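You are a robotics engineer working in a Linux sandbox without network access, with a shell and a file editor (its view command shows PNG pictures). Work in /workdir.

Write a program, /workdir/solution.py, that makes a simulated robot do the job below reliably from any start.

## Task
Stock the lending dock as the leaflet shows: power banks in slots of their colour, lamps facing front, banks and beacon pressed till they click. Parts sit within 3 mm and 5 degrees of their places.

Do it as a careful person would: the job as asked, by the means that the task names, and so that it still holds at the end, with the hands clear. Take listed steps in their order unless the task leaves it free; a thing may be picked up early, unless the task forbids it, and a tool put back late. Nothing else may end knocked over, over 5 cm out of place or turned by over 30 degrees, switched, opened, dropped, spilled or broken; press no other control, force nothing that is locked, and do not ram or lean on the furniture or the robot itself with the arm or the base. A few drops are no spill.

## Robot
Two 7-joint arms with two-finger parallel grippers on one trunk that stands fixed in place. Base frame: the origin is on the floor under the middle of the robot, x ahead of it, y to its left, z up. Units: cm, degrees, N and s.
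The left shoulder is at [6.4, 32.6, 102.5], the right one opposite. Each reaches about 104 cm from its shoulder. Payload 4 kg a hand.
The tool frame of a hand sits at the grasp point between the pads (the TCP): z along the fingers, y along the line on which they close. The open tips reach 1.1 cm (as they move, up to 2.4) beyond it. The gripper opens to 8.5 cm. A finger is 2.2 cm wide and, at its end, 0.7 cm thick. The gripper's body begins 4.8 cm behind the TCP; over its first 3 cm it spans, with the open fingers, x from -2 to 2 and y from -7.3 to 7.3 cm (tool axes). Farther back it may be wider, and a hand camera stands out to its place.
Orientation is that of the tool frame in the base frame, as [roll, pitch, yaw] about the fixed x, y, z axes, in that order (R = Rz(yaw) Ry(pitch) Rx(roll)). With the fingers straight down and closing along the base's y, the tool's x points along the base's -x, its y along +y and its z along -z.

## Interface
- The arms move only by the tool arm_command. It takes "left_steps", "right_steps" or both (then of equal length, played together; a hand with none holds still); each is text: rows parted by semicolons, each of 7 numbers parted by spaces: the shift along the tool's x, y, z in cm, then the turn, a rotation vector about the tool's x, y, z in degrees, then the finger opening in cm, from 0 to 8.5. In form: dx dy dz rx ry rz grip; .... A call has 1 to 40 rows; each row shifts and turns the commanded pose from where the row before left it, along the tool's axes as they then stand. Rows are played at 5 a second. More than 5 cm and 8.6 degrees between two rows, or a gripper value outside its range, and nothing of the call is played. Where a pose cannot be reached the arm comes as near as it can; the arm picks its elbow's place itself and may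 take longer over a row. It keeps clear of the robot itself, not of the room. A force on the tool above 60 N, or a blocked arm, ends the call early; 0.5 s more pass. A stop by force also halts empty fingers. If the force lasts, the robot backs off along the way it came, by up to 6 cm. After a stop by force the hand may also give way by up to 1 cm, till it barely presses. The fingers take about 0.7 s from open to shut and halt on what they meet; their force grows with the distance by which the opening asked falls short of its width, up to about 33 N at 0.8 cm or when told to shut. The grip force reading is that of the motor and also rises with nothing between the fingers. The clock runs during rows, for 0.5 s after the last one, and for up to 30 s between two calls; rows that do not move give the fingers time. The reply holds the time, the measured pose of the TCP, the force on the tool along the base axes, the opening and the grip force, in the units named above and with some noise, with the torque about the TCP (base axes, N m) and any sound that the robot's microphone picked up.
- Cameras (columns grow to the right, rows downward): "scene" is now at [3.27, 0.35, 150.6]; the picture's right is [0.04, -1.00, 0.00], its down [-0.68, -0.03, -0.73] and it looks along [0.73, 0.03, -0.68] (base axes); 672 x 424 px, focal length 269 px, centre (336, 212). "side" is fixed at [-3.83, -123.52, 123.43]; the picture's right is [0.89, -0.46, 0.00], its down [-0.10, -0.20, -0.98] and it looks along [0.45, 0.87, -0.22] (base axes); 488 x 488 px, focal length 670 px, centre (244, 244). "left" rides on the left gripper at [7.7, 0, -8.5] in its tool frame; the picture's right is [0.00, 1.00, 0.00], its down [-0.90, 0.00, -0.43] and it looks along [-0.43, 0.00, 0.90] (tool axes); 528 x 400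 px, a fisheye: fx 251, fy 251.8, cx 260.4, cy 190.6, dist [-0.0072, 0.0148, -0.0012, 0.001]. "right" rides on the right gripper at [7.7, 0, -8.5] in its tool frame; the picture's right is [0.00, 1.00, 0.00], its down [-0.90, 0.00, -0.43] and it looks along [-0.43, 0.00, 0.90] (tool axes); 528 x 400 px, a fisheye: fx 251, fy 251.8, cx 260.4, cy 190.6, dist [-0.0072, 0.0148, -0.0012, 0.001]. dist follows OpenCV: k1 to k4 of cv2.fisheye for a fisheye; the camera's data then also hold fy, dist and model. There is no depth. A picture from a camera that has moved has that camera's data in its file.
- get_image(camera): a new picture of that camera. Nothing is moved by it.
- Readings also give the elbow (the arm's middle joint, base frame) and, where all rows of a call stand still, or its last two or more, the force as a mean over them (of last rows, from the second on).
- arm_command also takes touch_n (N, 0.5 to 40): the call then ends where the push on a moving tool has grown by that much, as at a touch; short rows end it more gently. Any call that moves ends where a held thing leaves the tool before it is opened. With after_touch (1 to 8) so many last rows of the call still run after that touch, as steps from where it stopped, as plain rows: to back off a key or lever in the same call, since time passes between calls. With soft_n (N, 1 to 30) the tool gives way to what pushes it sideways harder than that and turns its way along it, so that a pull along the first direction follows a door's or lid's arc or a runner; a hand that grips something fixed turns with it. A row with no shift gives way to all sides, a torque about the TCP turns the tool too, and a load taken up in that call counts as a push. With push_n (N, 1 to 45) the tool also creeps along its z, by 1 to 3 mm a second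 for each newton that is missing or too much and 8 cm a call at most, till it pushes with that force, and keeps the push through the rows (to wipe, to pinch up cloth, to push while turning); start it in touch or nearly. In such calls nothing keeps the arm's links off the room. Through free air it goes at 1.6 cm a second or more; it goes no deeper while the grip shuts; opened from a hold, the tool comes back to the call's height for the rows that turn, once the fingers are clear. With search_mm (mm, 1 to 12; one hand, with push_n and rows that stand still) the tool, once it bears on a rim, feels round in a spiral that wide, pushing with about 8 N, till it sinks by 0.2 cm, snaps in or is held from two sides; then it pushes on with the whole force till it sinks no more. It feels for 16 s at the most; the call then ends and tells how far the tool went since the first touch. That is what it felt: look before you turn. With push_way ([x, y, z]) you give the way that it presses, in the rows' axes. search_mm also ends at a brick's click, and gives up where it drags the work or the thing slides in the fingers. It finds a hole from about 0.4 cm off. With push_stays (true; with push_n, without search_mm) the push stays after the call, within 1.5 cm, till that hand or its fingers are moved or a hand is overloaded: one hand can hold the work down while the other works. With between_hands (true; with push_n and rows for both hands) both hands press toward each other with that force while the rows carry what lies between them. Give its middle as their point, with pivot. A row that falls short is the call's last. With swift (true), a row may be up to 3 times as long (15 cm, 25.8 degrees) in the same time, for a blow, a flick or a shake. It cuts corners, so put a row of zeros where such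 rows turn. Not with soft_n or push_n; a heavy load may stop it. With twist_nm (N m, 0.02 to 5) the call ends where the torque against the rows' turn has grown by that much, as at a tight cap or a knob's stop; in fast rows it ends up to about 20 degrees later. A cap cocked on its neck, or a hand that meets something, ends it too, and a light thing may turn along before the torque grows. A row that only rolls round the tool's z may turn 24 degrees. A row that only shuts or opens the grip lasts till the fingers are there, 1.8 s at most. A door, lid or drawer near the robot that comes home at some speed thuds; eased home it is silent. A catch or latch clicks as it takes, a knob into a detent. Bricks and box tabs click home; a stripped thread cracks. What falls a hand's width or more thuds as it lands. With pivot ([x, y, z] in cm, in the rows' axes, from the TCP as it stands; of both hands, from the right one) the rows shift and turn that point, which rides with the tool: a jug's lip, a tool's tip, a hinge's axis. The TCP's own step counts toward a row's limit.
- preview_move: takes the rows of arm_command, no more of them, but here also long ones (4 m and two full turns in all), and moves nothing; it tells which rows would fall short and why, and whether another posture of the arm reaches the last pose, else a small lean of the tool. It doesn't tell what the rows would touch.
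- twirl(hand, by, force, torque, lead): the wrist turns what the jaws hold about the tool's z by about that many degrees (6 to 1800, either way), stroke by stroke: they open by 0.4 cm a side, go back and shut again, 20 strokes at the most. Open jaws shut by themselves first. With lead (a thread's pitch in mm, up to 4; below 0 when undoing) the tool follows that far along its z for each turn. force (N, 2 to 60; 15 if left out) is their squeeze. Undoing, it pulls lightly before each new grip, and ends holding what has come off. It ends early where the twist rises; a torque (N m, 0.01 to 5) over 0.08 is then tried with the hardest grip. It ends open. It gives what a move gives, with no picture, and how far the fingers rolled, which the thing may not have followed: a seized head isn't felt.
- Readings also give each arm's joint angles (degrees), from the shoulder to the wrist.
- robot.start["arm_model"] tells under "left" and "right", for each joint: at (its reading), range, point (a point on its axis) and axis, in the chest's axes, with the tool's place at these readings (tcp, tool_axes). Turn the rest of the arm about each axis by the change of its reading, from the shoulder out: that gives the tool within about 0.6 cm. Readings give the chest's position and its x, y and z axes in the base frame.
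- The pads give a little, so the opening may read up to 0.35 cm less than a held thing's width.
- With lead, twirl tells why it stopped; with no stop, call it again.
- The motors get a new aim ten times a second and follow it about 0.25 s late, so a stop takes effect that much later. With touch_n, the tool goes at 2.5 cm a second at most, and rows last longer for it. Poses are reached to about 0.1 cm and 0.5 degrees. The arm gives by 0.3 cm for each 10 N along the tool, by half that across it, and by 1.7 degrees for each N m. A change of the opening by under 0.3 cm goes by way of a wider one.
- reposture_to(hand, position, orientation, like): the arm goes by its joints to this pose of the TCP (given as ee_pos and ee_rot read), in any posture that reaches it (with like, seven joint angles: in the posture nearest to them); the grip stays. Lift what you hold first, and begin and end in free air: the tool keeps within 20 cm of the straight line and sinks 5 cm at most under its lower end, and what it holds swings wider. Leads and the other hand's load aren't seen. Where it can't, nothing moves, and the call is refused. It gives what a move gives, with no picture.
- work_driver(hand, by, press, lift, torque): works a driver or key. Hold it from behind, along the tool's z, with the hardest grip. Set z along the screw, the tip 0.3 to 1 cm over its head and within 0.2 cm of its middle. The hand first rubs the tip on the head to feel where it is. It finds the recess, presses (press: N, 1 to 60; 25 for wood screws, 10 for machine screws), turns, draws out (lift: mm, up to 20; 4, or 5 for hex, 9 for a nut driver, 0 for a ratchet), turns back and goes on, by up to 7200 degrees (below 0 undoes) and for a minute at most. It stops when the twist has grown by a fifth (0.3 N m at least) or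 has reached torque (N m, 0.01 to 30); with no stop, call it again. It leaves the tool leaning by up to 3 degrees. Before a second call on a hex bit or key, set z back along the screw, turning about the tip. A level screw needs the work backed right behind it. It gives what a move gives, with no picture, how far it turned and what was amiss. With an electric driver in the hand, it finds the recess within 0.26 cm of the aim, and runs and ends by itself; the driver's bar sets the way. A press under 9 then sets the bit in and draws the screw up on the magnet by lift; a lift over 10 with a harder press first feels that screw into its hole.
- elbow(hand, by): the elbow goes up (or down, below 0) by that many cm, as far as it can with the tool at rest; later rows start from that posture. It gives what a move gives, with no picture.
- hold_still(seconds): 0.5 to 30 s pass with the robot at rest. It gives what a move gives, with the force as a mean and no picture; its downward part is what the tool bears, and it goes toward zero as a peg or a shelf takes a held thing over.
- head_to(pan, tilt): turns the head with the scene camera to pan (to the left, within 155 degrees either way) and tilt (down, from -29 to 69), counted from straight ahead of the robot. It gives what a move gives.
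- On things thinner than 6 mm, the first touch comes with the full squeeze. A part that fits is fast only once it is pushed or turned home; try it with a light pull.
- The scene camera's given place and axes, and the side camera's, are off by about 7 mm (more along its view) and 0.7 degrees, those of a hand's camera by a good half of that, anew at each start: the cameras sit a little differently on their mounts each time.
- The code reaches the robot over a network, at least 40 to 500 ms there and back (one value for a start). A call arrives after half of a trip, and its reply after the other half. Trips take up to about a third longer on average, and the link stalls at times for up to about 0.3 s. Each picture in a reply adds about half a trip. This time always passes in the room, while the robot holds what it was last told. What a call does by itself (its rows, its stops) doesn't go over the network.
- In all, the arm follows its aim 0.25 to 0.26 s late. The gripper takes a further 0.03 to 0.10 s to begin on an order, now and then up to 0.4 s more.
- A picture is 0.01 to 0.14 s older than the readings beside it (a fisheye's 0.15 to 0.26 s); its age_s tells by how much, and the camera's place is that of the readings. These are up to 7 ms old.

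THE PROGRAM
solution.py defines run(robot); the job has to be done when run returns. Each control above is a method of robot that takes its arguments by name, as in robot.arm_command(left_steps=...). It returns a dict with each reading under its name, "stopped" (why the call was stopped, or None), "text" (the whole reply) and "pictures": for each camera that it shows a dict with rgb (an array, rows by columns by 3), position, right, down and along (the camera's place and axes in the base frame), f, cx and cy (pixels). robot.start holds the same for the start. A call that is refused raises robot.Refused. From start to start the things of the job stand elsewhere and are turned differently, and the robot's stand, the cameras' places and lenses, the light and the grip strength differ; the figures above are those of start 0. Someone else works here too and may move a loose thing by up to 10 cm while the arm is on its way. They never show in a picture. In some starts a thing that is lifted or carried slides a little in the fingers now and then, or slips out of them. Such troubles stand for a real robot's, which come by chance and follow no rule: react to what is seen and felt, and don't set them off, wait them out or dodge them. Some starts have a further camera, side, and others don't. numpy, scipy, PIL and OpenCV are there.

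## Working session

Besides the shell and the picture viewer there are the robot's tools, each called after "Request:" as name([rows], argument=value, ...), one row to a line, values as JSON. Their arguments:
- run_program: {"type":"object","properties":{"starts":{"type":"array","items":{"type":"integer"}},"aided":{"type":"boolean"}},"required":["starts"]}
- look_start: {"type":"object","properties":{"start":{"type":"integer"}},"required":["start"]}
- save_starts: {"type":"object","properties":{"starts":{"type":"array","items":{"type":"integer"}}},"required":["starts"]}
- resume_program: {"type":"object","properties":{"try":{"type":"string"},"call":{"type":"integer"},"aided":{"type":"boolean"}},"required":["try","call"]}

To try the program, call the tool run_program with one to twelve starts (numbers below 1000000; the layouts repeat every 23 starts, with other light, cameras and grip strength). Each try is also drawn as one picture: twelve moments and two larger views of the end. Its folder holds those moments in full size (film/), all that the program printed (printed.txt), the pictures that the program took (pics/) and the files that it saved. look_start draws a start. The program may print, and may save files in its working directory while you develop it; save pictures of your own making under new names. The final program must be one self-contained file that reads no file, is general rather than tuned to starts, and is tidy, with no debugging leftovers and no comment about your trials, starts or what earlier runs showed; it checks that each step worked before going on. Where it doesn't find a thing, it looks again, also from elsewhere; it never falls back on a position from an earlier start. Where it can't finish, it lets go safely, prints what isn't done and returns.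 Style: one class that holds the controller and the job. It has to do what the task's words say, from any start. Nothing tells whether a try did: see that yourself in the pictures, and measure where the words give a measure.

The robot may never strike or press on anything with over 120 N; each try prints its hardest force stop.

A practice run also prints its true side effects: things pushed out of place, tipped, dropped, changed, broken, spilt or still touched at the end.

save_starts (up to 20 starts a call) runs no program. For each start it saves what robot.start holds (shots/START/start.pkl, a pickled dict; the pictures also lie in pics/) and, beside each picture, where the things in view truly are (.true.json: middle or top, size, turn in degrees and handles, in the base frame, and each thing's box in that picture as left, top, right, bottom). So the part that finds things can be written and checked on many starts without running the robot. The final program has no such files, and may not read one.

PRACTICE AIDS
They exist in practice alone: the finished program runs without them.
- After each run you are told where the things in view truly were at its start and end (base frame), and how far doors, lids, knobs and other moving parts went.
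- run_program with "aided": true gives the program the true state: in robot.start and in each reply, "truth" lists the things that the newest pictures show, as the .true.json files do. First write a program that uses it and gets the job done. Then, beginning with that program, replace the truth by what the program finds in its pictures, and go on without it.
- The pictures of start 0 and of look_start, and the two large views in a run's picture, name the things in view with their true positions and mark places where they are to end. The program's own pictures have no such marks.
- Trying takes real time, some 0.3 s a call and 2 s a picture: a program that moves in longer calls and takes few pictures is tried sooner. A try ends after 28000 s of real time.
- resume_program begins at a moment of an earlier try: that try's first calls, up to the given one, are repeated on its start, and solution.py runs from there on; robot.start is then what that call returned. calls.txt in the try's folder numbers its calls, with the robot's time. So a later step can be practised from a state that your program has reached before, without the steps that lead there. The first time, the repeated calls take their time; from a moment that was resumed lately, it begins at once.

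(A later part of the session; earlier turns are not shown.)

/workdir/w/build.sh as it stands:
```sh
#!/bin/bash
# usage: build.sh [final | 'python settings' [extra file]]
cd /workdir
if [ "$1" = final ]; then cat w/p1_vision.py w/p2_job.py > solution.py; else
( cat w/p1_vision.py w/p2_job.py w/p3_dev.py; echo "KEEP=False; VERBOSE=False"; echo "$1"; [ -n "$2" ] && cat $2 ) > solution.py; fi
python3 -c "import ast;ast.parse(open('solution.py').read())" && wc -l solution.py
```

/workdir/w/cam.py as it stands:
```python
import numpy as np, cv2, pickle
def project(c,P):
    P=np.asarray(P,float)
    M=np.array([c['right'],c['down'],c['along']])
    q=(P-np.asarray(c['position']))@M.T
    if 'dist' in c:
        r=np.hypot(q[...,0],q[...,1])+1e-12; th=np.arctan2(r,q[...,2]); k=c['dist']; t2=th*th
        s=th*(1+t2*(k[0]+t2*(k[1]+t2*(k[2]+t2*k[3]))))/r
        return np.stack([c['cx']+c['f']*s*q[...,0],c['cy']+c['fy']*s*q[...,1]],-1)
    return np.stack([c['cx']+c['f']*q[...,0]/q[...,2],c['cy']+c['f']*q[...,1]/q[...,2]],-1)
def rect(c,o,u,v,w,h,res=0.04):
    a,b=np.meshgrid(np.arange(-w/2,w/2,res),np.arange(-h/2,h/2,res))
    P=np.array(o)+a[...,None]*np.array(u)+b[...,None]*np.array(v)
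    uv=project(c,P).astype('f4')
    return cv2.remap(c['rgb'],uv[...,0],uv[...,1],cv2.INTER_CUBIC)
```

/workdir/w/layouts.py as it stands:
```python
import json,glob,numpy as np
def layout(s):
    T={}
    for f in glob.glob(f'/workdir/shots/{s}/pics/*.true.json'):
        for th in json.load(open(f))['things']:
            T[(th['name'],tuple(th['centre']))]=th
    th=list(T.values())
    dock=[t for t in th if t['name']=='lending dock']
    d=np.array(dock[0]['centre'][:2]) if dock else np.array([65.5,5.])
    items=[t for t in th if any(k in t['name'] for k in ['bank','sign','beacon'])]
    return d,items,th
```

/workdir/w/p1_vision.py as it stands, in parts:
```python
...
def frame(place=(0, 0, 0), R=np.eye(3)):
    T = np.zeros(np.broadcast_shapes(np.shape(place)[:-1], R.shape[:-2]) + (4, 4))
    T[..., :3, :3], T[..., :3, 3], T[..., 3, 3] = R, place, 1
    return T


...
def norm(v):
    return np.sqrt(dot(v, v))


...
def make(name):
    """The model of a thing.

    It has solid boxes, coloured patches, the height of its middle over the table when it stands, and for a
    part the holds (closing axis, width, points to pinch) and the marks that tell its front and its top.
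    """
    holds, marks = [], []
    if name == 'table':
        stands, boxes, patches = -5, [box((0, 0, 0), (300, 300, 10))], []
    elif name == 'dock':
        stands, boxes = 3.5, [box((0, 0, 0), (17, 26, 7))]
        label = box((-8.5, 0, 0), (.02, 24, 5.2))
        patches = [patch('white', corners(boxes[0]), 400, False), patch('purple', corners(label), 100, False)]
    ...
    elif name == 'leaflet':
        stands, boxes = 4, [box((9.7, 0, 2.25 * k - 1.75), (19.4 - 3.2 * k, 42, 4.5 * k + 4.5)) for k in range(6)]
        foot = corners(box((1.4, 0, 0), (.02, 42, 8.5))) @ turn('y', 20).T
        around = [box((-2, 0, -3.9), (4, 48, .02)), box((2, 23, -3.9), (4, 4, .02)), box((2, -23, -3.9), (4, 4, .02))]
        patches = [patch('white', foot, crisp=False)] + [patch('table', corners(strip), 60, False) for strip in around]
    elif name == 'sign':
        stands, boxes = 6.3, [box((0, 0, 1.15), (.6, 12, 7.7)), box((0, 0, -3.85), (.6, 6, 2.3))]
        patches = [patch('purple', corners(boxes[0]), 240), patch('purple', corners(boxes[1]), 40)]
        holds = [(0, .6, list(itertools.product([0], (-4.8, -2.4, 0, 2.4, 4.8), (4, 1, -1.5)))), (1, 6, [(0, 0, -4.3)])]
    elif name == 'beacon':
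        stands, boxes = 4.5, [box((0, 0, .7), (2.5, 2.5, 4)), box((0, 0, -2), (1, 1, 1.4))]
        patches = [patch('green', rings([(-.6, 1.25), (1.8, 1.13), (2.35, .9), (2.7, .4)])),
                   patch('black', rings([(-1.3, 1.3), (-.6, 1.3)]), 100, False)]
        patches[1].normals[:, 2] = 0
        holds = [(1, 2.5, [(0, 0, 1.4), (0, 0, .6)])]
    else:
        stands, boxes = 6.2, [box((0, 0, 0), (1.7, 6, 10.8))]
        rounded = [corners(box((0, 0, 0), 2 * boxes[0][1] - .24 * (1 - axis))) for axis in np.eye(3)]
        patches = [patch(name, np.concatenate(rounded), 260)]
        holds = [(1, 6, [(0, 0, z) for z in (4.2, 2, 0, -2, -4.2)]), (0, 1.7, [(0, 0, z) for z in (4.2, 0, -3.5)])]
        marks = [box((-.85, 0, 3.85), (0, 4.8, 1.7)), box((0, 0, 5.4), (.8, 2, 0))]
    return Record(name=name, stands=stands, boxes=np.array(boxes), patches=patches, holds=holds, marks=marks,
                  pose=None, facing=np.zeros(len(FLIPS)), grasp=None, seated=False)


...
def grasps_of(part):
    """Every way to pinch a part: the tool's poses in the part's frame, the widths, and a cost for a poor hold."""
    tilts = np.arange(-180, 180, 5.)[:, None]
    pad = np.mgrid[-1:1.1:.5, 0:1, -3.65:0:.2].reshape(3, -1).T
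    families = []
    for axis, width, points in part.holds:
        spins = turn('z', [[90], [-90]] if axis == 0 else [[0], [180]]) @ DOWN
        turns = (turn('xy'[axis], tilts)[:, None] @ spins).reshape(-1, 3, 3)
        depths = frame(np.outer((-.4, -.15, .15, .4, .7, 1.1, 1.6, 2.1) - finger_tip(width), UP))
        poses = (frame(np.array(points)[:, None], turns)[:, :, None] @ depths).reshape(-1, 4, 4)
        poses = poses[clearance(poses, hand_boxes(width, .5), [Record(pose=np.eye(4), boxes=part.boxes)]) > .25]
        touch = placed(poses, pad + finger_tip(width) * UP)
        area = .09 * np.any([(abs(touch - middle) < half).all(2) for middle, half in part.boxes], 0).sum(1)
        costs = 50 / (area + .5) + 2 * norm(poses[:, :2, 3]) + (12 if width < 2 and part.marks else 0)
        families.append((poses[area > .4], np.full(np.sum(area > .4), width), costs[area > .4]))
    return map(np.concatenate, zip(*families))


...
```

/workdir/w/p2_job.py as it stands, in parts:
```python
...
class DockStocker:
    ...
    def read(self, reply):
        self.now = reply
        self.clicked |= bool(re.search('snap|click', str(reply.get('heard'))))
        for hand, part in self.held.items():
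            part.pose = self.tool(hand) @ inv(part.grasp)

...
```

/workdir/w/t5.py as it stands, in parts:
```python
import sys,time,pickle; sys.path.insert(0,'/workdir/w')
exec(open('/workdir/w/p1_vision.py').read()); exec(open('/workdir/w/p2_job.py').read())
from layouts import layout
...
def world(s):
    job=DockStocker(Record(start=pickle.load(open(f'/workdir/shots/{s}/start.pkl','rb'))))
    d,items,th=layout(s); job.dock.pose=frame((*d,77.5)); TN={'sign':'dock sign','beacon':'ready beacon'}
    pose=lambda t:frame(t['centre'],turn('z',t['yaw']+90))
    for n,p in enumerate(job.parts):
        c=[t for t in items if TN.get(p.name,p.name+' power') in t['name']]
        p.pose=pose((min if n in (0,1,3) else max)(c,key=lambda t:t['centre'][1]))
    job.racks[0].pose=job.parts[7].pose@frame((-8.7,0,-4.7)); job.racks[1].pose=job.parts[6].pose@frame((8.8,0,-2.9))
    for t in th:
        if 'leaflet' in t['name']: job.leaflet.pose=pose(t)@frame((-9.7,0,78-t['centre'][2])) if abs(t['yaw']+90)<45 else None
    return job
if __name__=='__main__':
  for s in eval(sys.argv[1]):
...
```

```bash
cd /workdir/w && python3 - <<'E'
s=open('p1_vision.py').read()
s=s.replace("""        holds = [(0, .6, list(itertools.product([0], (-4.8, -2.4, 0, 2.4, 4.8), (4, 1, -1.5)))), (1, 6, [(0, 0, -4.3)])]
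""","""        holds = [(0, .6, [(0, y, z) for y in (-4.8, -2.4, 0, 2.4, 4.8)], cost) for z, cost in ((3.5, 0), (1, 15), (-1.5, 15))]
        holds.append((1, 6, [(0, 0, -4.3)], 40))
""")
s=s.replace("holds = [(1, 2.5, [(0, 0, 1.4), (0, 0, .6)])]","holds = [(1, 2.5, [(0, 0, 1.4), (0, 0, .6)], 0)]")
s=s.replace("""        holds = [(1, 6, [(0, 0, z) for z in (4.2, 2, 0, -2, -4.2)]), (0, 1.7, [(0, 0, z) for z in (4.2, 0, -3.5)])]
""","""        holds = [(1, 6, [(0, 0, 4.2)], 0), (1, 6, [(0, 0, z) for z in (2, 0, -2, -4.2)], 15),
                 (0, 1.7, [(0, 0, 4.2)], 60), (0, 1.7, [(0, 0, 0), (0, 0, -3.5)], 75)]
""")
s=s.replace("for axis, width, points in part.holds:","for axis, width, points, cost in part.holds:")
s=s.replace("costs = 50 / (area + .5) + 2 * norm(poses[:, :2, 3]) + (12 if width < 2 and part.marks else 0)","costs = cost + 50 / (area + .5) + 2 * norm(poses[:, :2, 3])")
s=s.replace("(closing axis, width, points to pinch) and","(closing axis, width, points to pinch, cost) and")
open('p1_vision.py','w').write(s)
s=open('t5.py').read()
s=s.replace("    return job\n","    job.leaflet.pose=frame((d[0]+19,d[1],78))\n    return job\n")
open('t5.py','w').write(s)
E
python3 t5.py "range(23)" 2>&1 | cut -c1-200
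```

```text
0 r6:5,4.0,3 r6:10,4.0,20 l6:10,4.0,18 r6:15,4.0,10 l6:0,4.0,10 l6:0,4.0,10 r2.5:10,1.8,6 l0.6:10,1.1,27 True 3
1 r6:10,4.0,9 r6:0,4.0,10 l6:0,4.0,10 r6:0,4.0,0 l6:0,4.0,10 l6:0,4.0,10 r2.5:0,1.8,0 l0.6:30,3.9,15 True 3
2 r6:15,4.0,8 r6:20,4.5,25 l6:5,4.0,13 r6:5,4.0,3 l6:0,4.0,10 l6:0,4.0,10 r2.5:20,1.7,10 l0.6:50,3.8,50 True 3
3 r6:0,4.0,0 r6:0,4.0,10 l6:0,4.0,10 r6:0,4.0,0 l6:0,4.0,10 l6:0,4.0,10 r2.5:0,1.8,0 l0.6:15,3.9,8 True 3
4 r6:0,4.0,0 r6:0,4.0,10 l6:5,4.0,16 r6:0,4.5,0 l6:0,4.0,10 l6:0,4.0,10 r2.5:0,1.8,0 l0.6:0,3.9,0 True 3
5 r6:10,4.0,9 r6:0,4.0,10 l6:0,4.0,10 r6:0,4.0,0 l6:0,4.0,10 l6:0,4.0,10 r2.5:0,1.8,0 l0.6:30,3.9,15 True 3
6 r6:20,4.0,14 r6:5,4.0,16 l6:15,4.0,22 r6:0,4.0,0 l6:20,4.5,20 l6:10,4.0,15 r2.5:10,1.8,6 l0.6:65,3.7,57 True 3
7 r6:0,4.0,0 r6:0,4.0,10 l6:0,4.0,10 r6:0,4.0,0 l6:0,4.0,10 l6:0,4.0,10 r2.5:0,1.8,0 l0.6:15,3.9,8 True 3
8 r6:0,4.0,0 r6:0,4.0,10 l6:0,4.0,10 r6:0,4.0,0 l6:0,4.0,10 l6:0,4.0,10 r2.5:0,1.8,0 l0.6:0,3.9,0 True 3
9 r6:10,4.0,5 r6:0,4.0,10 l6:0,4.0,10 r6:0,4.0,0 l6:0,4.0,10 l6:0,4.0,10 r2.5:0,1.8,0 r0.6:30,3.9,15 True 3
10 r6:0,4.0,0 r6:0,4.0,10 l6:0,4.0,10 r6:0,4.5,0 l6:0,4.0,10 l6:0,4.0,10 r2.5:0,1.8,0 l0.6:0,3.9,0 True 3
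11 r6:5,4.0,6 r6:0,4.0,10 l6:0,4.0,10 r6:0,4.0,0 l6:0,4.0,10 l6:0,4.0,10 r2.5:0,1.8,0 l0.6:15,3.9,8 True 3
12 r6:0,4.0,0 r6:0,4.0,10 l6:0,4.0,10 r6:0,4.0,0 l6:0,4.0,10 l6:0,4.0,10 r2.5:0,1.8,0 l0.6:15,3.9,8 True 3
13 r6:0,4.0,0 r6:0,4.0,10 l6:0,4.0,10 r6:0,4.0,0 l6:0,4.0,10 l6:0,4.0,10 r2.5:0,2.3,0 l0.6:0,3.9,0 True 4
14 r6:0,4.0,0 r6:5,4.0,13 l6:5,4.0,13 r6:15,4.0,8 l6:0,4.0,14 l6:0,4.0,10 r2.5:5,1.8,3 r0.6:30,3.9,24 True 3
15 r6:10,4.0,9 r6:0,4.0,10 l6:0,4.0,10 r6:0,4.0,0 l6:0,4.0,10 l6:0,4.0,10 r2.5:0,1.8,0 l0.6:30,3.9,15 True 3
16 r6:5,4.0,4 r6:0,4.0,10 l6:0,4.0,10 r6:5,4.0,3 l6:0,4.0,10 l6:0,4.0,10 r2.5:0,1.8,0 l0.6:20,3.9,13 True 3
17 r6:0,4.0,0 r6:10,4.0,16 l6:10,4.0,19 r6:15,4.0,10 l6:0,4.0,10 l6:0,4.0,10 r2.5:5,1.8,7 l0.6:0,3.9,0 True 3
18 r6:15,4.0,12 l6:20,4.5,20 l6:0,4.0,16 r6:10,4.0,5 l6:0,4.0,10 l6:0,4.0,10 l2.5:25,2.2,13 l0.6:50,3.8,50 True 4
19 r6:0,4.0,0 r6:5,4.0,13 l6:5,4.0,14 r6:0,4.0,0 l6:0,4.0,10 l6:0,4.0,10 r2.5:5,1.8,3 l0.6:15,1.4,27 True 4
20 r6:5,4.0,6 r6:0,4.0,10 l6:0,4.0,10 r6:0,4.5,0 l6:0,4.0,10 l6:0,4.0,10 r2.5:0,1.8,0 l0.6:15,3.9,8 True 3
21 r6:0,4.0,6 r6:5,4.0,16 l6:15,4.0,22 r6:10,4.0,6 l6:20,4.5,20 l6:10,4.0,15 r2.5:10,1.8,6 l0.6:65,3.7,57 True 3
22 r6:0,4.0,0 r6:0,4.0,10 l6:0,4.0,10 r6:0,4.0,0 l6:0,4.0,10 l6:0,4.0,10 r2.5:0,1.8,0 l0.6:0,3.9,0 True 4
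```

```bash
cd /workdir && w/build.sh "KEEP=True; VERBOSE=True"
```

```text
1152 solution.py
```

Request:
run_program(starts=[0], aided=true)

```text
start 0: the program ran to its end; ended at 600 s after 312 calls; force stops 0; side effects: none; picture: runs/009_start0/film.png
truly, at the start (base frame, cm): dock sign middle [72.3, 32.5, 80.3], turned -97.0 degrees; red power bank middle [72.2, -20.8, 80.2], turned -83.0 degrees; teal power bank middle [66.5, 33.2, 80.2], turned -97.0 degrees; yellow power bank middle [55.1, 34.6, 80.2], turned 83.0 degrees; yellow power bank middle [77.8, -20.1, 80.2], turned -83.0 degrees; red power bank middle [60.8, 33.9, 80.2], turned -97.0 degrees; teal power bank middle [66.5, -21.5, 80.2], turned 97.0 degrees; ready beacon middle [60.6, -22.2, 78.5], turned -83.0 degrees; returns rack middle [63.6, 33.6, 75.6], turned -97.0 degrees
truly, at the end (base frame, cm): dock sign middle [72.3, 32.5, 80.3], turned -97.0 degrees; red power bank middle [65.7, 5.0, 80.8], turned -90.0 degrees; teal power bank middle [60.3, 5.0, 80.8], turned -90.0 degrees; yellow power bank middle [65.7, 13.0, 80.8], turned -90.0 degrees; yellow power bank middle [60.3, -3.0, 80.8], turned -90.0 degrees; red power bank middle [60.3, 13.0, 80.8], turned -89.0 degrees; teal power bank middle [65.7, -3.0, 80.8], turned -90.0 degrees; ready beacon middle [71.3, -4.5, 82.3], turned -90.0 degrees; returns rack middle [63.6, 33.6, 75.6], turned -97.0 degrees
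sign: it is not where it should be
sign: it is not where it should be
sign: it is not where it should be
sign: it is not where it should be
sign: it is not where it should be
Not in the dock: sign
```

```bash
cd /workdir && cut -c1-210 runs/009_start0/log.txt | grep -v "   pic" | head -150
```

```text
   8.5 unwind(0.0s) left [-39.4, 5.8, -26.1, 102.3, 2.9, 72.7, 102.8]
  12.6 unwind(0.0s) right [-24.1, 4.9, -8.9, 102.8, 0.9, 72.6, -75.0]
  13.8 search(0.7s) dock [64.71  6.18 77.5   0.    0.   -1.56] [0. 0. 0. 0.] 
  13.8 search(0.3s) leaflet [ 86.87  23.12  78.     0.     0.   -14.14] [0. 0. 0. 0.] 
  19.3 travel(0.1s) left [ 54.  24. 100.] z [ 0.45  0.   -0.89] j [-17  16 -39 108  31  38 138] model [ 43.  38. 136.] off [0.2 0.2]
  23.2 travel(0.1s) left [ 52.  -4. 100.] z [ 0.47 -0.18 -0.86] j [ 22  26 -34  93  44  44  96] model [ 51.  40. 103.] off [0.3 0.5]
  28.3 travel(0.1s) left [60.  8. 94.] z [ 0.2   0.06 -0.98] j [ 21  39 -15  74  21  62  42] model [59. 62. 42.] off [0.3 0.4]
  33.5 travel(0.1s) left [62. 13. 98.] z [-0.03  0.05 -1.  ] j [ 22  44   4  52   0  86 -30] model [ 66.  86. -38.] off [0.4 0.4]
  39.4 travel(0.1s) left [62.  6. 96.] z [ 0.07 -0.31 -0.95] j [  25   39   14   70  -29   65 -104] model [  61.   61. -119.] off [0.4 0.6]
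  49.0 travel(0.2s) left [ 38.  42. 104.] z [ 0.  0. -1.] j [-22   4  -6 103   0  72 106] model [46. 74. 91.] off [0.1 0.6]
  60.4 travel(0.3s) right [ 53. -12. 100.] z [ 0.45  0.   -0.89] j [ -3  24 -48 101  47  49 116] model [  47.   44. -124.] off [0.1 0.4]
  64.1 travel(0.1s) right [ 53.  16. 101.] z [ 0.45  0.19 -0.87] j [ 31  42 -43  71  54  60  97] model [  60.   50. -112.] off [0.1 0.3]
  69.7 travel(0.1s) right [59.  3. 93.] z [ 0.25  0.03 -0.97] j [ 25  44 -26  68  31  61  22] model [ 61.  59. -29.] off [0.1 0.3]
  74.0 travel(0.1s) right [62. -3. 98.] z [-0.03  0.05 -1.  ] j [ 21  50 -17  43   9  88 -21] model [68. 87. 20.] off [0.2 0.1]
  79.5 travel(0.1s) right [62.  7. 96.] z [ 0.07  0.26 -0.96] j [  31   48   -1   51  -10   70 -118] model [ 67.  70. 123.] off [0.2 0.6]
  85.0 travel(0.1s) right [ 38. -42. 104.] z [ 0.  0. -1.] j [ -4   4  13 104  -1  72 -72] model [46. 74. 89.] off [0.1 0.5]
  85.0 search(4.5s) leaflet [ 86.48  17.09  78.04   0.     0.   -10.28] [0. 0. 0. 0.] 
  85.0 search(3.9s) rack [ 69.66 -21.16  75.64   0.     0.     7.49] [0. 0. 0. 0.] 
  85.0 search(3.9s) rack [63.66 33.48 75.64  0.    0.   -7.36] [0. 0. 0. 0.] 
  85.0 search(15.2s) sign [72.25 32.57 80.23  0.    0.   -6.9 ] [0. 0. 0. 0.] err [-0.05  0.07 -0.07] yaw 0.1 tilt 0.0/0
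  85.0 search(13.6s) beacon [ 60.63 -22.23  78.56   0.     0.     7.49] [0. 0. 0. 0.] err [ 0.03 -0.03  0.06] yaw 0.5 tilt 0.0/0
  85.0 search(3.7s) red [60.76 33.9  80.2   0.    0.   -6.7 ] [10.  1.  0.  0.] err [-0.04 -0.   -0.  ] yaw 0.3 tilt 0.0/0
  85.0 search(4.2s) teal [66.43 33.26 80.22  0.    0.   -6.66] [13.  2.  0.  0.] err [-0.07  0.06  0.02] yaw 0.3 tilt 0.0/0
  85.0 search(14.4s) yellow [ 55.1   34.58  80.2    0.    -0.   173.25] [10.  2.  0.  0.] err [ 0.   -0.02 -0.  ] yaw 0.2 tilt 0.0/0
  85.0 search(13.6s) yellow [ 77.83 -20.1   80.22   0.    -0.     7.83] [15.  2.  0.  0.] err [ 0.03 -0.    0.02] yaw 0.8 tilt 0.0/0
  85.0 search(14.1s) red [ 72.25 -20.77  80.22  -0.     0.     7.57] [13.  1.  0.  0.] err [0.05 0.03 0.02] yaw 0.6 tilt 0.0/0
  85.0 search(4.3s) teal [  66.63  -21.49   80.22    0.      0.   -172.57] [ 1. -6.  0.  0.] err [0.13 0.01 0.02] yaw 0.4 tilt 0.0/0
  85.0 survey(103.4s) dock [65.51  5.   77.54 -0.    0.    0.05] mounts [array([ 0.11, -0.2 ,  0.82, -0.4 , -0.13, -0.1 ]), array([-0.1 ,  0.27,  0.01,  0.23,  0.14, -0.24]), array([ 2.93, -0.79,  0.61, -0.  , 
  85.0 plan_pick(0.3s) teal right at [0.02 0.   4.02] z [ 0.09  0.   -1.  ] cam [-1.    0.   -0.09] w 6.0
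 119.3 travel(0.2s) right [ 67. -21.  91.] z [-0.09 -0.01 -1.  ] j [  7  53 -11  48   8  84  -7] model [67. 85.  8.] off [0.1 0.3]
 119.3 confirm(0.1s) teal 0.58 [ 7. -4.  0.  0.] err [-0.   -0.01 -0.06] yaw -0.1 tilt 0.0/0
 138.3 travel(0.5s) right [66. -3. 93.] z [ 0.09  0.   -1.  ] j [ 16  57 -38  45  34  82 138] model [  68.   78. -147.] off [0.1 0.4]
 138.3 measure_hold(0.1s) 1 views slid 0.18 share 0.88 G [-0.17 -0.01  3.98] [24. -2. -3.  0.] err [ 0.13  0.03 -0.  ] yaw -0.3 tilt 0.2/0
 138.3 line_up(0.9s) dock [65.58  5.02 77.56  0.    0.    0.02]
   ! 65 145.9 right ['heard: snap'] [65.7, -3.02, 84.86] [-5.6, -2.6, 11.0] 5.99
 145.9 insert(0.0s) True click True off [ 0.09 -0.03  0.01] F [-5.6, -2.6, 11.0]
 149.1 confirm(0.1s) teal 0.67 [32.  2. -3.  0.] err [0.17 0.03 0.03] yaw 0.0 tilt 0.0/0
 149.1 plan_pick(0.4s) red right at [0.03 0.   4.02] z [ 0.17  0.   -0.98] cam [ 0.98 -0.    0.17] w 6.0
 157.2 travel(0.3s) right [ 72. -21.  91.] z [ 0.17  0.02 -0.98] j [ 9 49 -3 56  3 64 -4] model [65. 65. 10.] off [0.2 0.3]
 157.2 confirm(0.1s) red 0.92 [15.  0.  0.  0.] err [-0.03  0.07  0.03] yaw 0.3 tilt 0.1/0
 173.4 travel(0.3s) right [66.  5. 93.] z [ 0.17  0.   -0.98] j [ 35  57   2  38   4  77 -35] model [70. 78. 39.] off [0.2 0.3]
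 173.4 measure_hold(0.1s) 1 views slid 0.14 share 0.94 G [ 0.16 -0.01  4.08] [18. -0.  0. -1.] err [-0.12  0.04 -0.  ] yaw -0.0 tilt 0.3/0
 173.4 line_up(0.6s) dock [65.49  4.98 77.53 -0.    0.    0.02]
   ! 84 180.8 right ['heard: snap'] [65.77, 5.0, 84.96] [-9.3, -4.3, 13.5] 5.99
 180.8 insert(0.0s) True click True off [-0.08  0.04  0.05] F [-9.3, -4.3, 13.5]
 184.6 confirm(0.1s) red 1.0 [21.  1.  0. -1.] err [-0.1  -0.01 -0.02] yaw 0.1 tilt 0.1/0
 184.6 plan_pick(0.3s) yellow left at [0.03 0.   4.02] z [ 0.17  0.   -0.98] cam [-0.98  0.   -0.17] w 6.0
 190.2 travel(0.2s) right [ 38. -42. 104.] z [ 0.  0. -1.] j [  9   4  27 104  -2  72 -71] model [47. 74. 89.] off [0.1 0.3]
 194.0 travel(0.2s) left [55. 35. 91.] z [-0.17  0.02 -0.98] j [ 2 38  7 78 -3 74 11] model [58. 75. -2.] off [0.2 0.4]
 194.0 confirm(0.1s) yellow 0.55 [21.  6.  0.  0.] err [-0.02  0.04 -0.07] yaw 0.4 tilt 0.0/0
 214.1 travel(0.4s) left [66. 13. 93.] z [ 0.17  0.   -0.98] j [  5  46 -32  66  29  65 143] model [ 61.  62. 150.] off [0.4 0.4]
 214.1 measure_hold(0.1s) 1 views slid 0.07 share 0.88 G [-0.01 -0.02  4.06] [40. 11. -4.  0.] err [ 0.01 -0.02 -0.09] yaw 0.3 tilt 0.5/1
 214.1 line_up(0.8s) dock [65.53  5.   77.47 -0.    0.    0.08]
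   ! 106 222.3 left ['heard: snap'] [65.68, 12.99, 84.85] [-5.3, 2.6, 12.5] 5.98
 222.3 insert(0.0s) True click True off [-0.04  0.01  0.02] F [-5.3, 2.6, 12.5]
 225.9 confirm(0.1s) yellow 0.68 [52. 17. -4.  0.] err [ 0.01 -0.07 -0.04] yaw -0.2 tilt 0.0/0
 225.9 plan_pick(0.5s) yellow right at [0.05 0.   4.03] z [ 0.26  0.   -0.97] cam [ 0.97 -0.    0.26] w 6.0
 231.3 travel(0.2s) left [ 38.  42. 104.] z [ 0.  0. -1.] j [-29   5 -14 103   1  72 105] model [46. 74. 91.] off [0.  0.3]
 235.7 travel(0.2s) right [ 78. -20.  91.] z [ 0.26  0.04 -0.97] j [11 54  2 46 -1 65 -2] model [68. 65.  9.] off [0.2 0. ]
 235.7 confirm(0.1s) yellow 0.91 [18.  3.  0.  0.] err [-0.07 -0.   -0.  ] yaw -0.2 tilt 0.1/0
 254.2 travel(0.3s) right [60. -3. 93.] z [ 0.26  0.   -0.97] j [ 36  39   7  75   4  54 -33] model [59. 56. 46.] off [0.2 0.4]
 254.2 measure_hold(0.5s) 1 views slid 0.16 share 0.78 G [ 0.2  -0.04  4.05] [25.  6.  0. -1.] err [-0.14  0.03 -0.01] yaw 0.3 tilt 0.2/0
 254.2 line_up(1.0s) dock [65.45  5.06 77.47 -0.   -0.    0.01]
   ! 129 263.4 right ['heard: snap'] [60.41, -3.01, 84.91] [-6.4, -2.6, 13.6] 5.99
 263.4 insert(0.0s) True click True off [-0.05 -0.03  0.09] F [-6.4, -2.6, 13.6]
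 266.8 confirm(0.1s) yellow 0.92 [30. 10.  0. -1.] err [-0.05 -0.02 -0.05] yaw -0.1 tilt 0.0/0
 266.8 plan_pick(0.4s) teal left at [0.   0.   4.02] z [ 0.  0. -1.] cam [ 1. -0.  0.] w 6.0
 272.1 travel(0.2s) right [ 38. -42. 104.] z [ 0.  0. -1.] j [ 13   4  32 104  -3  72 -70] model [47. 74. 89.] off [0.1 0.5]
 275.9 travel(0.2s) left [66. 33. 91.] z [-0.  0. -1.] j [ 0 46  1 61 -1 72  8] model [64. 73. -0.] off [0.3 0.6]
 275.9 confirm(0.1s) teal 0.74 [15.  3.  0.  0.] err [-0.07  0.04 -0.06] yaw 0.1 tilt 0.0/0
 292.4 travel(0.2s) left [60.  5. 93.] z [ 0. -0. -1.] j [ 28  47   2  57  -1  76 -26] model [ 65.  76. -33.] off [0.5 0.2]
 292.4 measure_hold(0.6s) 1 views slid 0.11 share 0.77 G [ 0.03 -0.02  4.12] [15. -6.  0. -2.] err [-0.08  0.01 -0.02] yaw 0.2 tilt 0.0/0
 292.4 line_up(1.1s) dock [65.46  5.02 77.47 -0.   -0.    0.13]
 298.0 insert(0.0s) False click False off [0.24 0.18 7.13] F [-0.4, 0.3, -0.6]
 302.9 travel(0.1s) left [60.  5. 93.] z [ 0. -0. -1.] j [ 28  46   2  57  -1  76 -26] model [ 65.  76. -33.] off [0.3 0.1]
 306.6 travel(0.2s) right [53. -8. 99.] z [ 0.4   0.76 -0.51] j [  4  24   3 122 -94  50 -29] model [37. 37. 28.] off [0.2 0.2]
 308.6 measure_hold(1.1s) 2 views slid 0.04 share 0.79 G [ 0.01 -0.03  4.09] [ 18. -15.  -1.  -4.] err [-0.03  0.05  0.01] yaw 0.2 tilt 0.1/0
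 308.6 line_up(1.7s) dock [65.46  5.02 77.52 -0.   -0.    0.06]
   ! 166 318.4 left ['heard: snap'] [60.26, 4.99, 84.92] [-2.7, 2.8, 12.0] 6.0
 318.4 insert(0.0s) True click True off [-0.01 -0.    0.01] F [-2.7, 2.8, 12.0]
 322.1 confirm(0.1s) teal 0.72 [ 20. -14.  -1.  -4.] err [-0.03  0.04 -0.03] yaw 0.3 tilt 0.0/0
 322.1 plan_pick(0.4s) red left at [0.   0.   4.02] z [ 0.  0. -1.] cam [ 1. -0.  0.] w 6.0
 326.1 travel(0.1s) right [ 38. -42. 104.] z [ 0.  0. -1.] j [  2   4  19 103  -2  73 -72] model [47. 74. 89.] off [0.1 0.3]
 328.9 travel(0.1s) left [61. 34. 91.] z [-0.  0. -1.] j [-2 38  0 77  0 65  8] model [58. 66. -2.] off [0.3 0.7]
 328.9 confirm(0.1s) red 0.95 [13.  1.  0.  0.] err [-0.12  0.15 -0.08] yaw 0.0 tilt 0.0/0
 345.2 travel(0.2s) left [60. 13. 93.] z [ 0. -0. -1.] j [ 20  42   1  67  -1  71 -20] model [ 62.  72. -28.] off [0.3 0.2]
 345.2 measure_hold(0.1s) 1 views slid 0.07 share 0.93 G [-0.07 -0.02  4.  ] [13. -7.  0. -3.] err [-0.06  0.02 -0.04] yaw 0.1 tilt 0.2/0
 345.2 line_up(0.5s) dock [65.47  5.03 77.52 -0.   -0.    0.1 ]
   ! 189 353.3 left ['heard: snap'] [60.17, 12.96, 84.78] [-5.3, 0.6, 13.8] 6.0
 353.3 insert(0.0s) True click True off [-0.03 -0.04 -0.04] F [-5.3, 0.6, 13.8]
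 356.9 confirm(0.1s) red 0.88 [17. -6.  0. -3.] err [-0.06  0.01 -0.05] yaw -0.4 tilt 0.0/0
 356.9 plan_pick(0.4s) beacon right at [-0.06  0.    1.76] z [ 0.17  0.   -0.98] cam [ 0.98 -0.    0.17] w 2.5
 362.2 travel(0.2s) left [ 38.  42. 104.] z [ 0.  0. -1.] j [-25   4  -9 103   0  72 105] model [46. 74. 91.] off [0.1 0.7]
 366.6 travel(0.2s) right [ 61. -22.  87.] z [ 0.17  0.02 -0.98] j [ 8 36 -4 90  5 44 -8] model [53. 45. 18.] off [0.2 0.1]
 366.6 confirm(0.1s) beacon 0.68 [0. 0. 0. 0.] err [-0.29 -0.08  0.08] yaw 0.5 tilt 0.0/0
 381.4 travel(0.2s) right [71. -4. 88.] z [ 0.17  0.   -0.98] j [ 25  58   0  44   4  69 -26] model [68. 69. 31.] off [0.2 0.3]
 392.5 travel(0.5s) left [70. 11. 96.] z [ 0.13 -0.86 -0.5 ] j [  -3   52    4   71  -69   73 -115] model [  60.   65. -120.] off [0.5 0.3]
 394.5 measure_hold(0.9s) 2 views slid 0.40 share 0.67 G [-0.25  0.03  1.42] [0. 0. 0. 0.] err [ 0.04 -0.08  0.5 ] yaw 0.2 tilt 1.0/0
 394.5 line_up(1.9s) dock [65.46  5.01 77.51 -0.   -0.    0.08]
   ! 217 400.6 right ['heard: snap'] [71.06, -4.49, 84.29] [-8.6, -7.0, 17.2] 2.41
 400.6 insert(0.0s) True click True off [ 0.05 -0.03  0.56] F [-8.6, -7.0, 17.2]
 403.8 confirm(0.1s) beacon 0.66 [0. 0. 0. 0.] err [-0.34 -0.03  0.04] yaw 0.1 tilt 0.0/0
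 403.8 plan_pick(0.6s) sign left at [0.   0.46 1.13] z [ 0.   -0.17 -0.98] cam [-0.    0.98 -0.17] w 0.6
 409.6 travel(0.2s) right [ 38. -42. 104.] z [ 0.  0. -1.] j [  6   4  24 104  -2  73 -71] model [47. 74. 89.] off [0.2 0.4]
 414.6 travel(0.2s) left [72. 33. 88.] z [-0.02 -0.17 -0.98] j [  0  59  17  41 -25  85 -71] model [ 69.  82. -82.] off [0.4 0.5]
PRINT sign: it is not where it should be
 422.6 travel(0.3s) left [ 38.  42. 104.] z [ 0.  0. -1.] j [-26   4 -11 103   1  73 105] model [46. 74. 91.] off [0.2 0.5]
 422.6 search(0.4s) sign [71.34 33.24 80.34 -0.    0.   -5.69] [0. 0. 0. 0.] err [-0.96  0.74  0.04] yaw 1.3 tilt 0.0/0
 426.0 travel(0.1s) left [66. 38. 94.] z [ 0.42 -0.2  -0.88] j [-28  33 -23  90  -7  36 150] model [ 52.  36. 151.] off [0.4 0.2]
 433.7 travel(0.3s) left [68. 41. 94.] z [ 0.09 -0.5  -0.86] j [-18  52   9  52 -37  86   9] model [66. 81.  1.] off [0.4 0.5]
 438.4 travel(0.1s) left [69. 26. 94.] z [ 0.08  0.51 -0.86] j [30 54 26 50 10 82 12] model [67. 88. -2.] off [0.5 0.3]
 442.8 travel(0.2s) left [ 38.  42. 104.] z [ 0.  0. -1.] j [-12   4   4 103   0  73 106] model [46. 74. 91.] off [0.3 0.5]
 442.8 search(5.8s) sign [72.26 32.61 80.25  0.    0.02 -6.59] [0. 0. 0. 0.] err [-0.04  0.11 -0.05] yaw 0.4 tilt 0.0/0
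 442.8 plan_pick(0.6s) sign left at [0.   0.46 1.13] z [ 0.   -0.17 -0.98] cam [-0.    0.98 -0.17] w 0.6
 458.7 travel(0.3s) left [72. 33. 88.] z [-0.02 -0.17 -0.98] j [  3  60  27  41 -33  86 -69] model [ 69.  82. -82.] off [0.5 0.6]
PRINT sign: it is not where it should be
 466.9 travel(0.3s) left [ 38.  42. 104.] z [ 0.  0. -1.] j [-15   4   2 103   0  73 106] model [46. 74. 91.] off [0.2 0.6]
 466.9 search(0.4s) sign [71.37 33.26 80.34 -0.    0.   -5.59] [0. 0. 0. 0.] err [-0.93  0.76  0.04] yaw 1.4 tilt 0.0/0
 470.3 travel(0.1s) left [66. 38. 94.] z [ 0.42 -0.2  -0.88] j [-22  32 -13  91 -18  37 158] model [ 52.  36. 151.] off [0.4 0.5]
 478.1 travel(0.3s) left [68. 41. 94.] z [ 0.09 -0.5  -0.86] j [-14  52  19  52 -44  88  12] model [67. 82.  1.] off [0.4 0.7]
 482.9 travel(0.2s) left [69. 26. 94.] z [ 0.08  0.51 -0.86] j [33 56 36 50  2 82 16] model [67. 88. -2.] off [0.6 0.5]
 487.2 travel(0.2s) left [ 38.  42. 104.] z [ 0.  0. -1.] j [  5   4  23 103  -2  73 108] model [46. 74. 91.] off [0.4 0.5]
 487.2 search(5.8s) sign [72.27 32.61 80.25  0.    0.02 -6.54] [0. 0. 0. 0.] err [-0.03  0.11 -0.05] yaw 0.5 tilt 0.0/0
 487.2 plan_pick(0.7s) sign left at [0.   0.46 1.13] z [ 0.   -0.17 -0.98] cam [-0.    0.98 -0.17] w 0.6
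 503.1 travel(0.4s) left [72. 33. 88.] z [-0.02 -0.17 -0.98] j [  8  62  45  42 -48  90 -63] model [ 69.  82. -82.] off [0.5 0.6]
PRINT sign: it is not where it should be
 511.4 travel(0.3s) left [ 38.  42. 104.] z [ 0.  0. -1.] j [  5   4  24 104  -2  73 108] model [46. 74. 91.] off [0.4 0.7]
 511.4 search(0.3s) sign [71.34 33.24 80.34 -0.    0.   -5.67] [0. 0. 0. 0.] err [-0.96  0.74  0.04] yaw 1.3 tilt 0.0/0
 514.7 travel(0.1s) left [66. 38. 94.] z [ 0.42 -0.2  -0.88] j [-10  30   5  91 -32  41 169] model [ 52.  36. 151.] off [0.6 0.3]
 522.4 travel(0.3s) left [68. 41. 94.] z [ 0.09 -0.5  -0.86] j [-11  53  27  51 -50  91  14] model [66. 81.  1.] off [0.5 0.2]
 527.2 travel(0.2s) left [69. 26. 94.] z [ 0.08  0.51 -0.86] j [36 57 46 51 -6 81 21] model [67. 88. -2.] off [0.6 0.5]
 531.5 travel(0.2s) left [ 38.  42. 104.] z [ 0.  0. -1.] j [ 15   4  34 104  -3  73 109] model [46. 74. 91.] off [0.5 0.7]
 531.5 search(5.9s) sign [72.29 32.62 80.23  0.    0.02 -6.6 ] [0. 0. 0. 0.] err [-0.01  0.12 -0.07] yaw 0.4 tilt 0.0/0
 531.5 plan_pick(0.6s) sign left at [0.   0.46 1.13] z [ 0.   -0.17 -0.98] cam [-0.    0.98 -0.17] w 0.6
 547.5 travel(0.3s) left [72. 33. 88.] z [-0.02 -0.17 -0.98] j [ 10  64  53  41 -55  93 -62] model [ 69.  82. -82.] off [0.5 0.3]
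PRINT sign: it is not where it should be
 555.8 travel(0.3s) left [ 38.  42. 104.] z [ 0.  0. -1.] j [ 17   4  36 104  -3  73 109] model [46. 74. 91.] off [0.4 0.4]
 555.8 search(0.3s) sign [71.35 33.24 80.34 -0.    0.   -5.64] [0. 0. 0. 0.] err [-0.95  0.74  0.04] yaw 1.4 tilt 0.0/0
 559.0 travel(0.1s) left [66. 38. 94.] z [ 0.42 -0.2  -0.88] j [ -5  30  12  92 -37  42 173] model [ 52.  36. 151.] off [0.5 0.5]
 566.7 travel(0.2s) left [68. 41. 94.] z [ 0.09 -0.5  -0.86] j [ -9  54  33  52 -54  93  16] model [67. 81.  1.] off [0.5 0.3]
 571.5 travel(0.2s) left [69. 26. 94.] z [ 0.08  0.51 -0.86] j [ 38  58  52  51 -12  82  23] model [67. 88. -2.] off [0.6 0.5]
 575.8 travel(0.1s) left [ 38.  42. 104.] z [ 0.  0. -1.] j [ 21   4  41 104  -3  73 110] model [46. 74. 91.] off [0.5 0.7]
 575.8 search(5.6s) sign [72.27 32.64 80.24  0.    0.02 -6.58] [0. 0. 0. 0.] err [-0.03  0.14 -0.06] yaw 0.4 tilt 0.0/0
 575.8 plan_pick(0.6s) sign left at [0.   0.46 1.13] z [ 0.   -0.17 -0.98] cam [-0.    0.98 -0.17] w 0.6
 591.3 travel(0.3s) left [72. 33. 88.] z [-0.02 -0.17 -0.98] j [ 11  65  58  41 -59  95 -61] model [ 69.  82. -82.] off [0.7 0.5]
PRINT sign: it is not where it should be
 599.6 travel(0.3s) left [ 38.  42. 104.] z [ 0.  0. -1.] j [ 22   4  42 104  -3  73 110] model [46. 74. 91.] off [0.4 0.6]
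PRINT Not in the dock: sign
END 599.6 cpu 160.992787181
```

View /workdir/runs/009_start0/film.png

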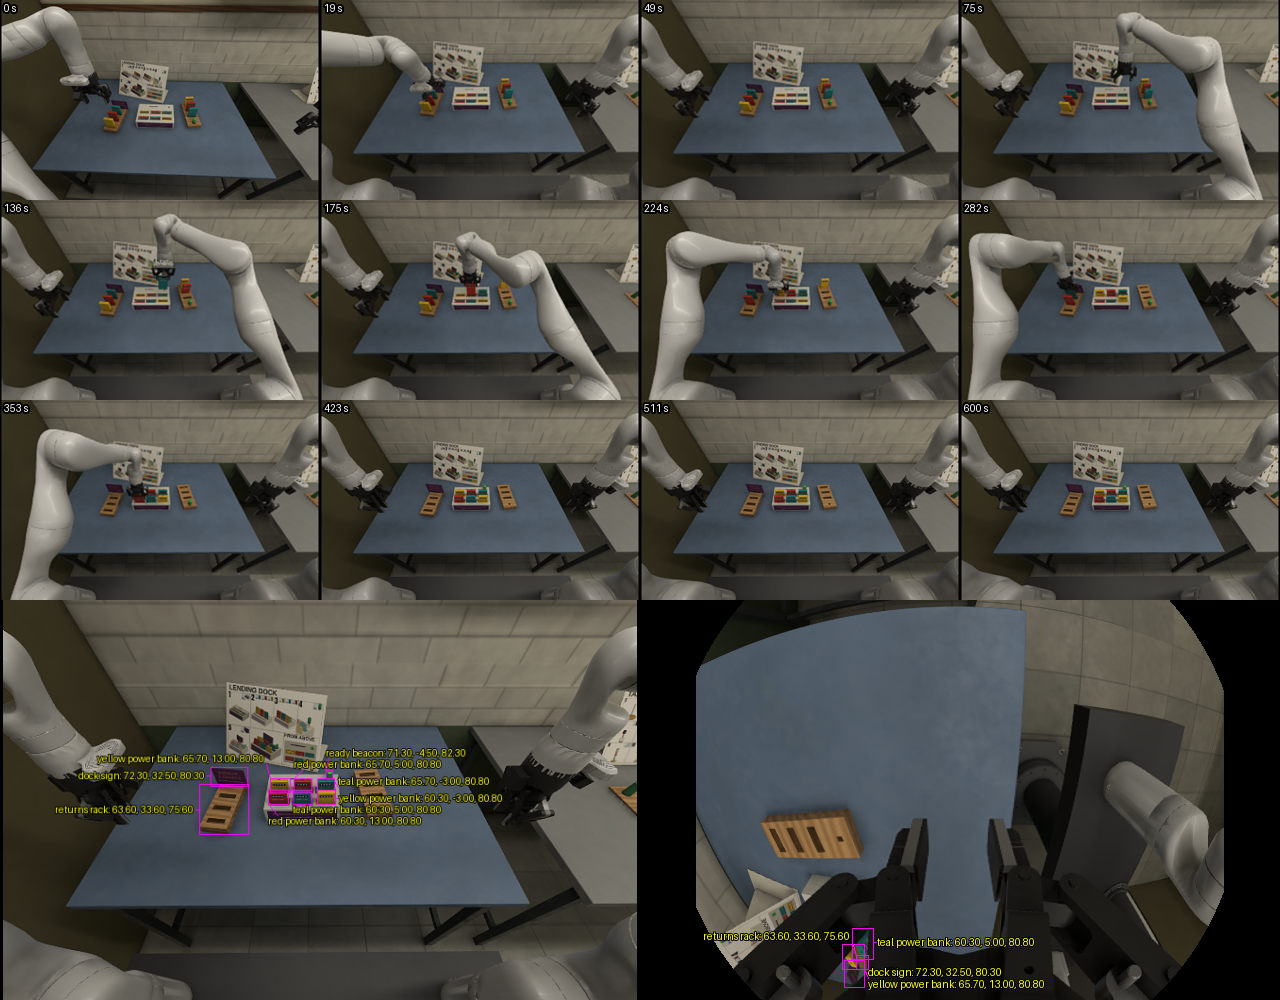

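```bash
cd /workdir && grep -n "pic" runs/009_start0/log.txt | sed -n 24,42p | tr '\n' ';'; echo; sed -n 144,156p runs/009_start0/calls.txt | cut -c1-260; cat w/ov.py; cat w/data.py
```

```text
77: 225.9 plan_pick(0.5s) yellow right at [0.05 0.   4.03] z [ 0.26  0.   -0.97] cam [ 0.97 -0.    0.26] w 6.0;80:   pic 21 call 114 right;83:   pic 22 call 123 right;88:   pic 23 call 132 right;90: 266.8 plan_pick(0.4s) teal left at [0.   0.   4.02] z [ 0.  0. -1.] cam [ 1. -0.  0.] w 6.0;93:   pic 24 call 137 left;96:   pic 25 call 146 left;101:   pic 26 call 154 left;103:   pic 27 call 158 right;104:   pic 28 call 160 left;109:   pic 29 call 169 left;111: 322.1 plan_pick(0.4s) red left at [0.   0.   4.02] z [ 0.  0. -1.] cam [ 1. -0.  0.] w 6.0;114:   pic 30 call 174 left;117:   pic 31 call 184 left;122:   pic 32 call 192 left;124: 356.9 plan_pick(0.4s) beacon right at [-0.06  0.    1.76] z [ 0.17  0.   -0.98] cam [ 0.98 -0.    0.17] w 2.5;127:   pic 33 call 197 right;130:   pic 34 call 206 right;132:   pic 35 call 211 left;
144 289.4 s arm_command
145 292.4 s arm_command
146 292.4 s get_image
147 294.6 s arm_command
148 295.9 s arm_command
149 296.7 s arm_command
150 298.0 s arm_command
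151 298.1 s preview_move
152 299.9 s arm_command
153 302.9 s arm_command
154 302.9 s get_image
155 303.4 s preview_move
156 306.6 s arm_command
def overlay(view,things,scale=2,reach=3):
    im=np.uint8(np.clip(cv2.resize(view.rgb,None,fx=scale,fy=scale,interpolation=cv2.INTER_CUBIC)*220,0,255))[...,::-1].copy()
    for t in things:
        for p in t.patches:
            if not p.crisp: continue
            L=inv(view.pose)@t.pose
            for u in pixels(view,placed(L,outline(p,L)[0])): cv2.circle(im,tuple(np.int32(np.rint((u+.5)*scale-.5).clip(-1e4,1e4))),1,(255,0,0),-1)
            if hasattr(view,'depth'):
                for u in edges(p,t.pose,view,reach)[1]: cv2.circle(im,tuple(np.int32(np.rint((u+.5)*scale-.5))),1,(0,255,0),-1)
    return im[::-1,::-1] if view.camera!='scene' else im
def sheet(ims,cols=2,out='/workdir/w/a.png'):
    h=max(i.shape[0] for i in ims); w=max(i.shape[1] for i in ims)
    ims=[np.pad(i,((0,h-i.shape[0]),(0,w-i.shape[1]),(0,0))) for i in ims]
    while len(ims)%cols: ims.append(ims[0]*0)
    cv2.imwrite(out,np.vstack([np.hstack(ims[i:i+cols]) for i in range(0,len(ims),cols)]))
import sys,glob,pickle,re; sys.path.insert(0,'/workdir/w')
from cam import *
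from layouts import layout
def shots(run):
    out=[]
    for f in sorted(glob.glob(f'/workdir/runs/{run}/shot_*.pkl')):
        r,now=pickle.load(open(f,'rb')); cam=list(r['pictures'])[0]
        out.append((cam,r['pictures'][cam],r.get('truth'),now))
    return out
RUNS=[0,2,6,7,8,9,14,18,20,21]
```

```bash
cd /workdir && grep -n "pic " runs/009_start0/log.txt | sed -n 36,40p; python3 - <<'E'
import pickle,cv2,numpy as np
ims=[]
for k in (33,35,37,38):
    r,now=pickle.load(open(f'runs/009_start0/shot_{k:03d}.pkl','rb')); p=list(r['pictures'].values())[0]
    ims.append(cv2.resize(p['rgb'][::-1,::-1,::-1],None,fx=1.4,fy=1.4))
cv2.imwrite('w/a.png',np.vstack([np.hstack(ims[:2]),np.hstack(ims[2:])]))
E
```

```text
133:   pic 36 call 213 right
138:   pic 37 call 220 right
143:   pic 38 call 226 left
146:   pic 39 call 229 scene
149:   pic 40 call 233 left
```

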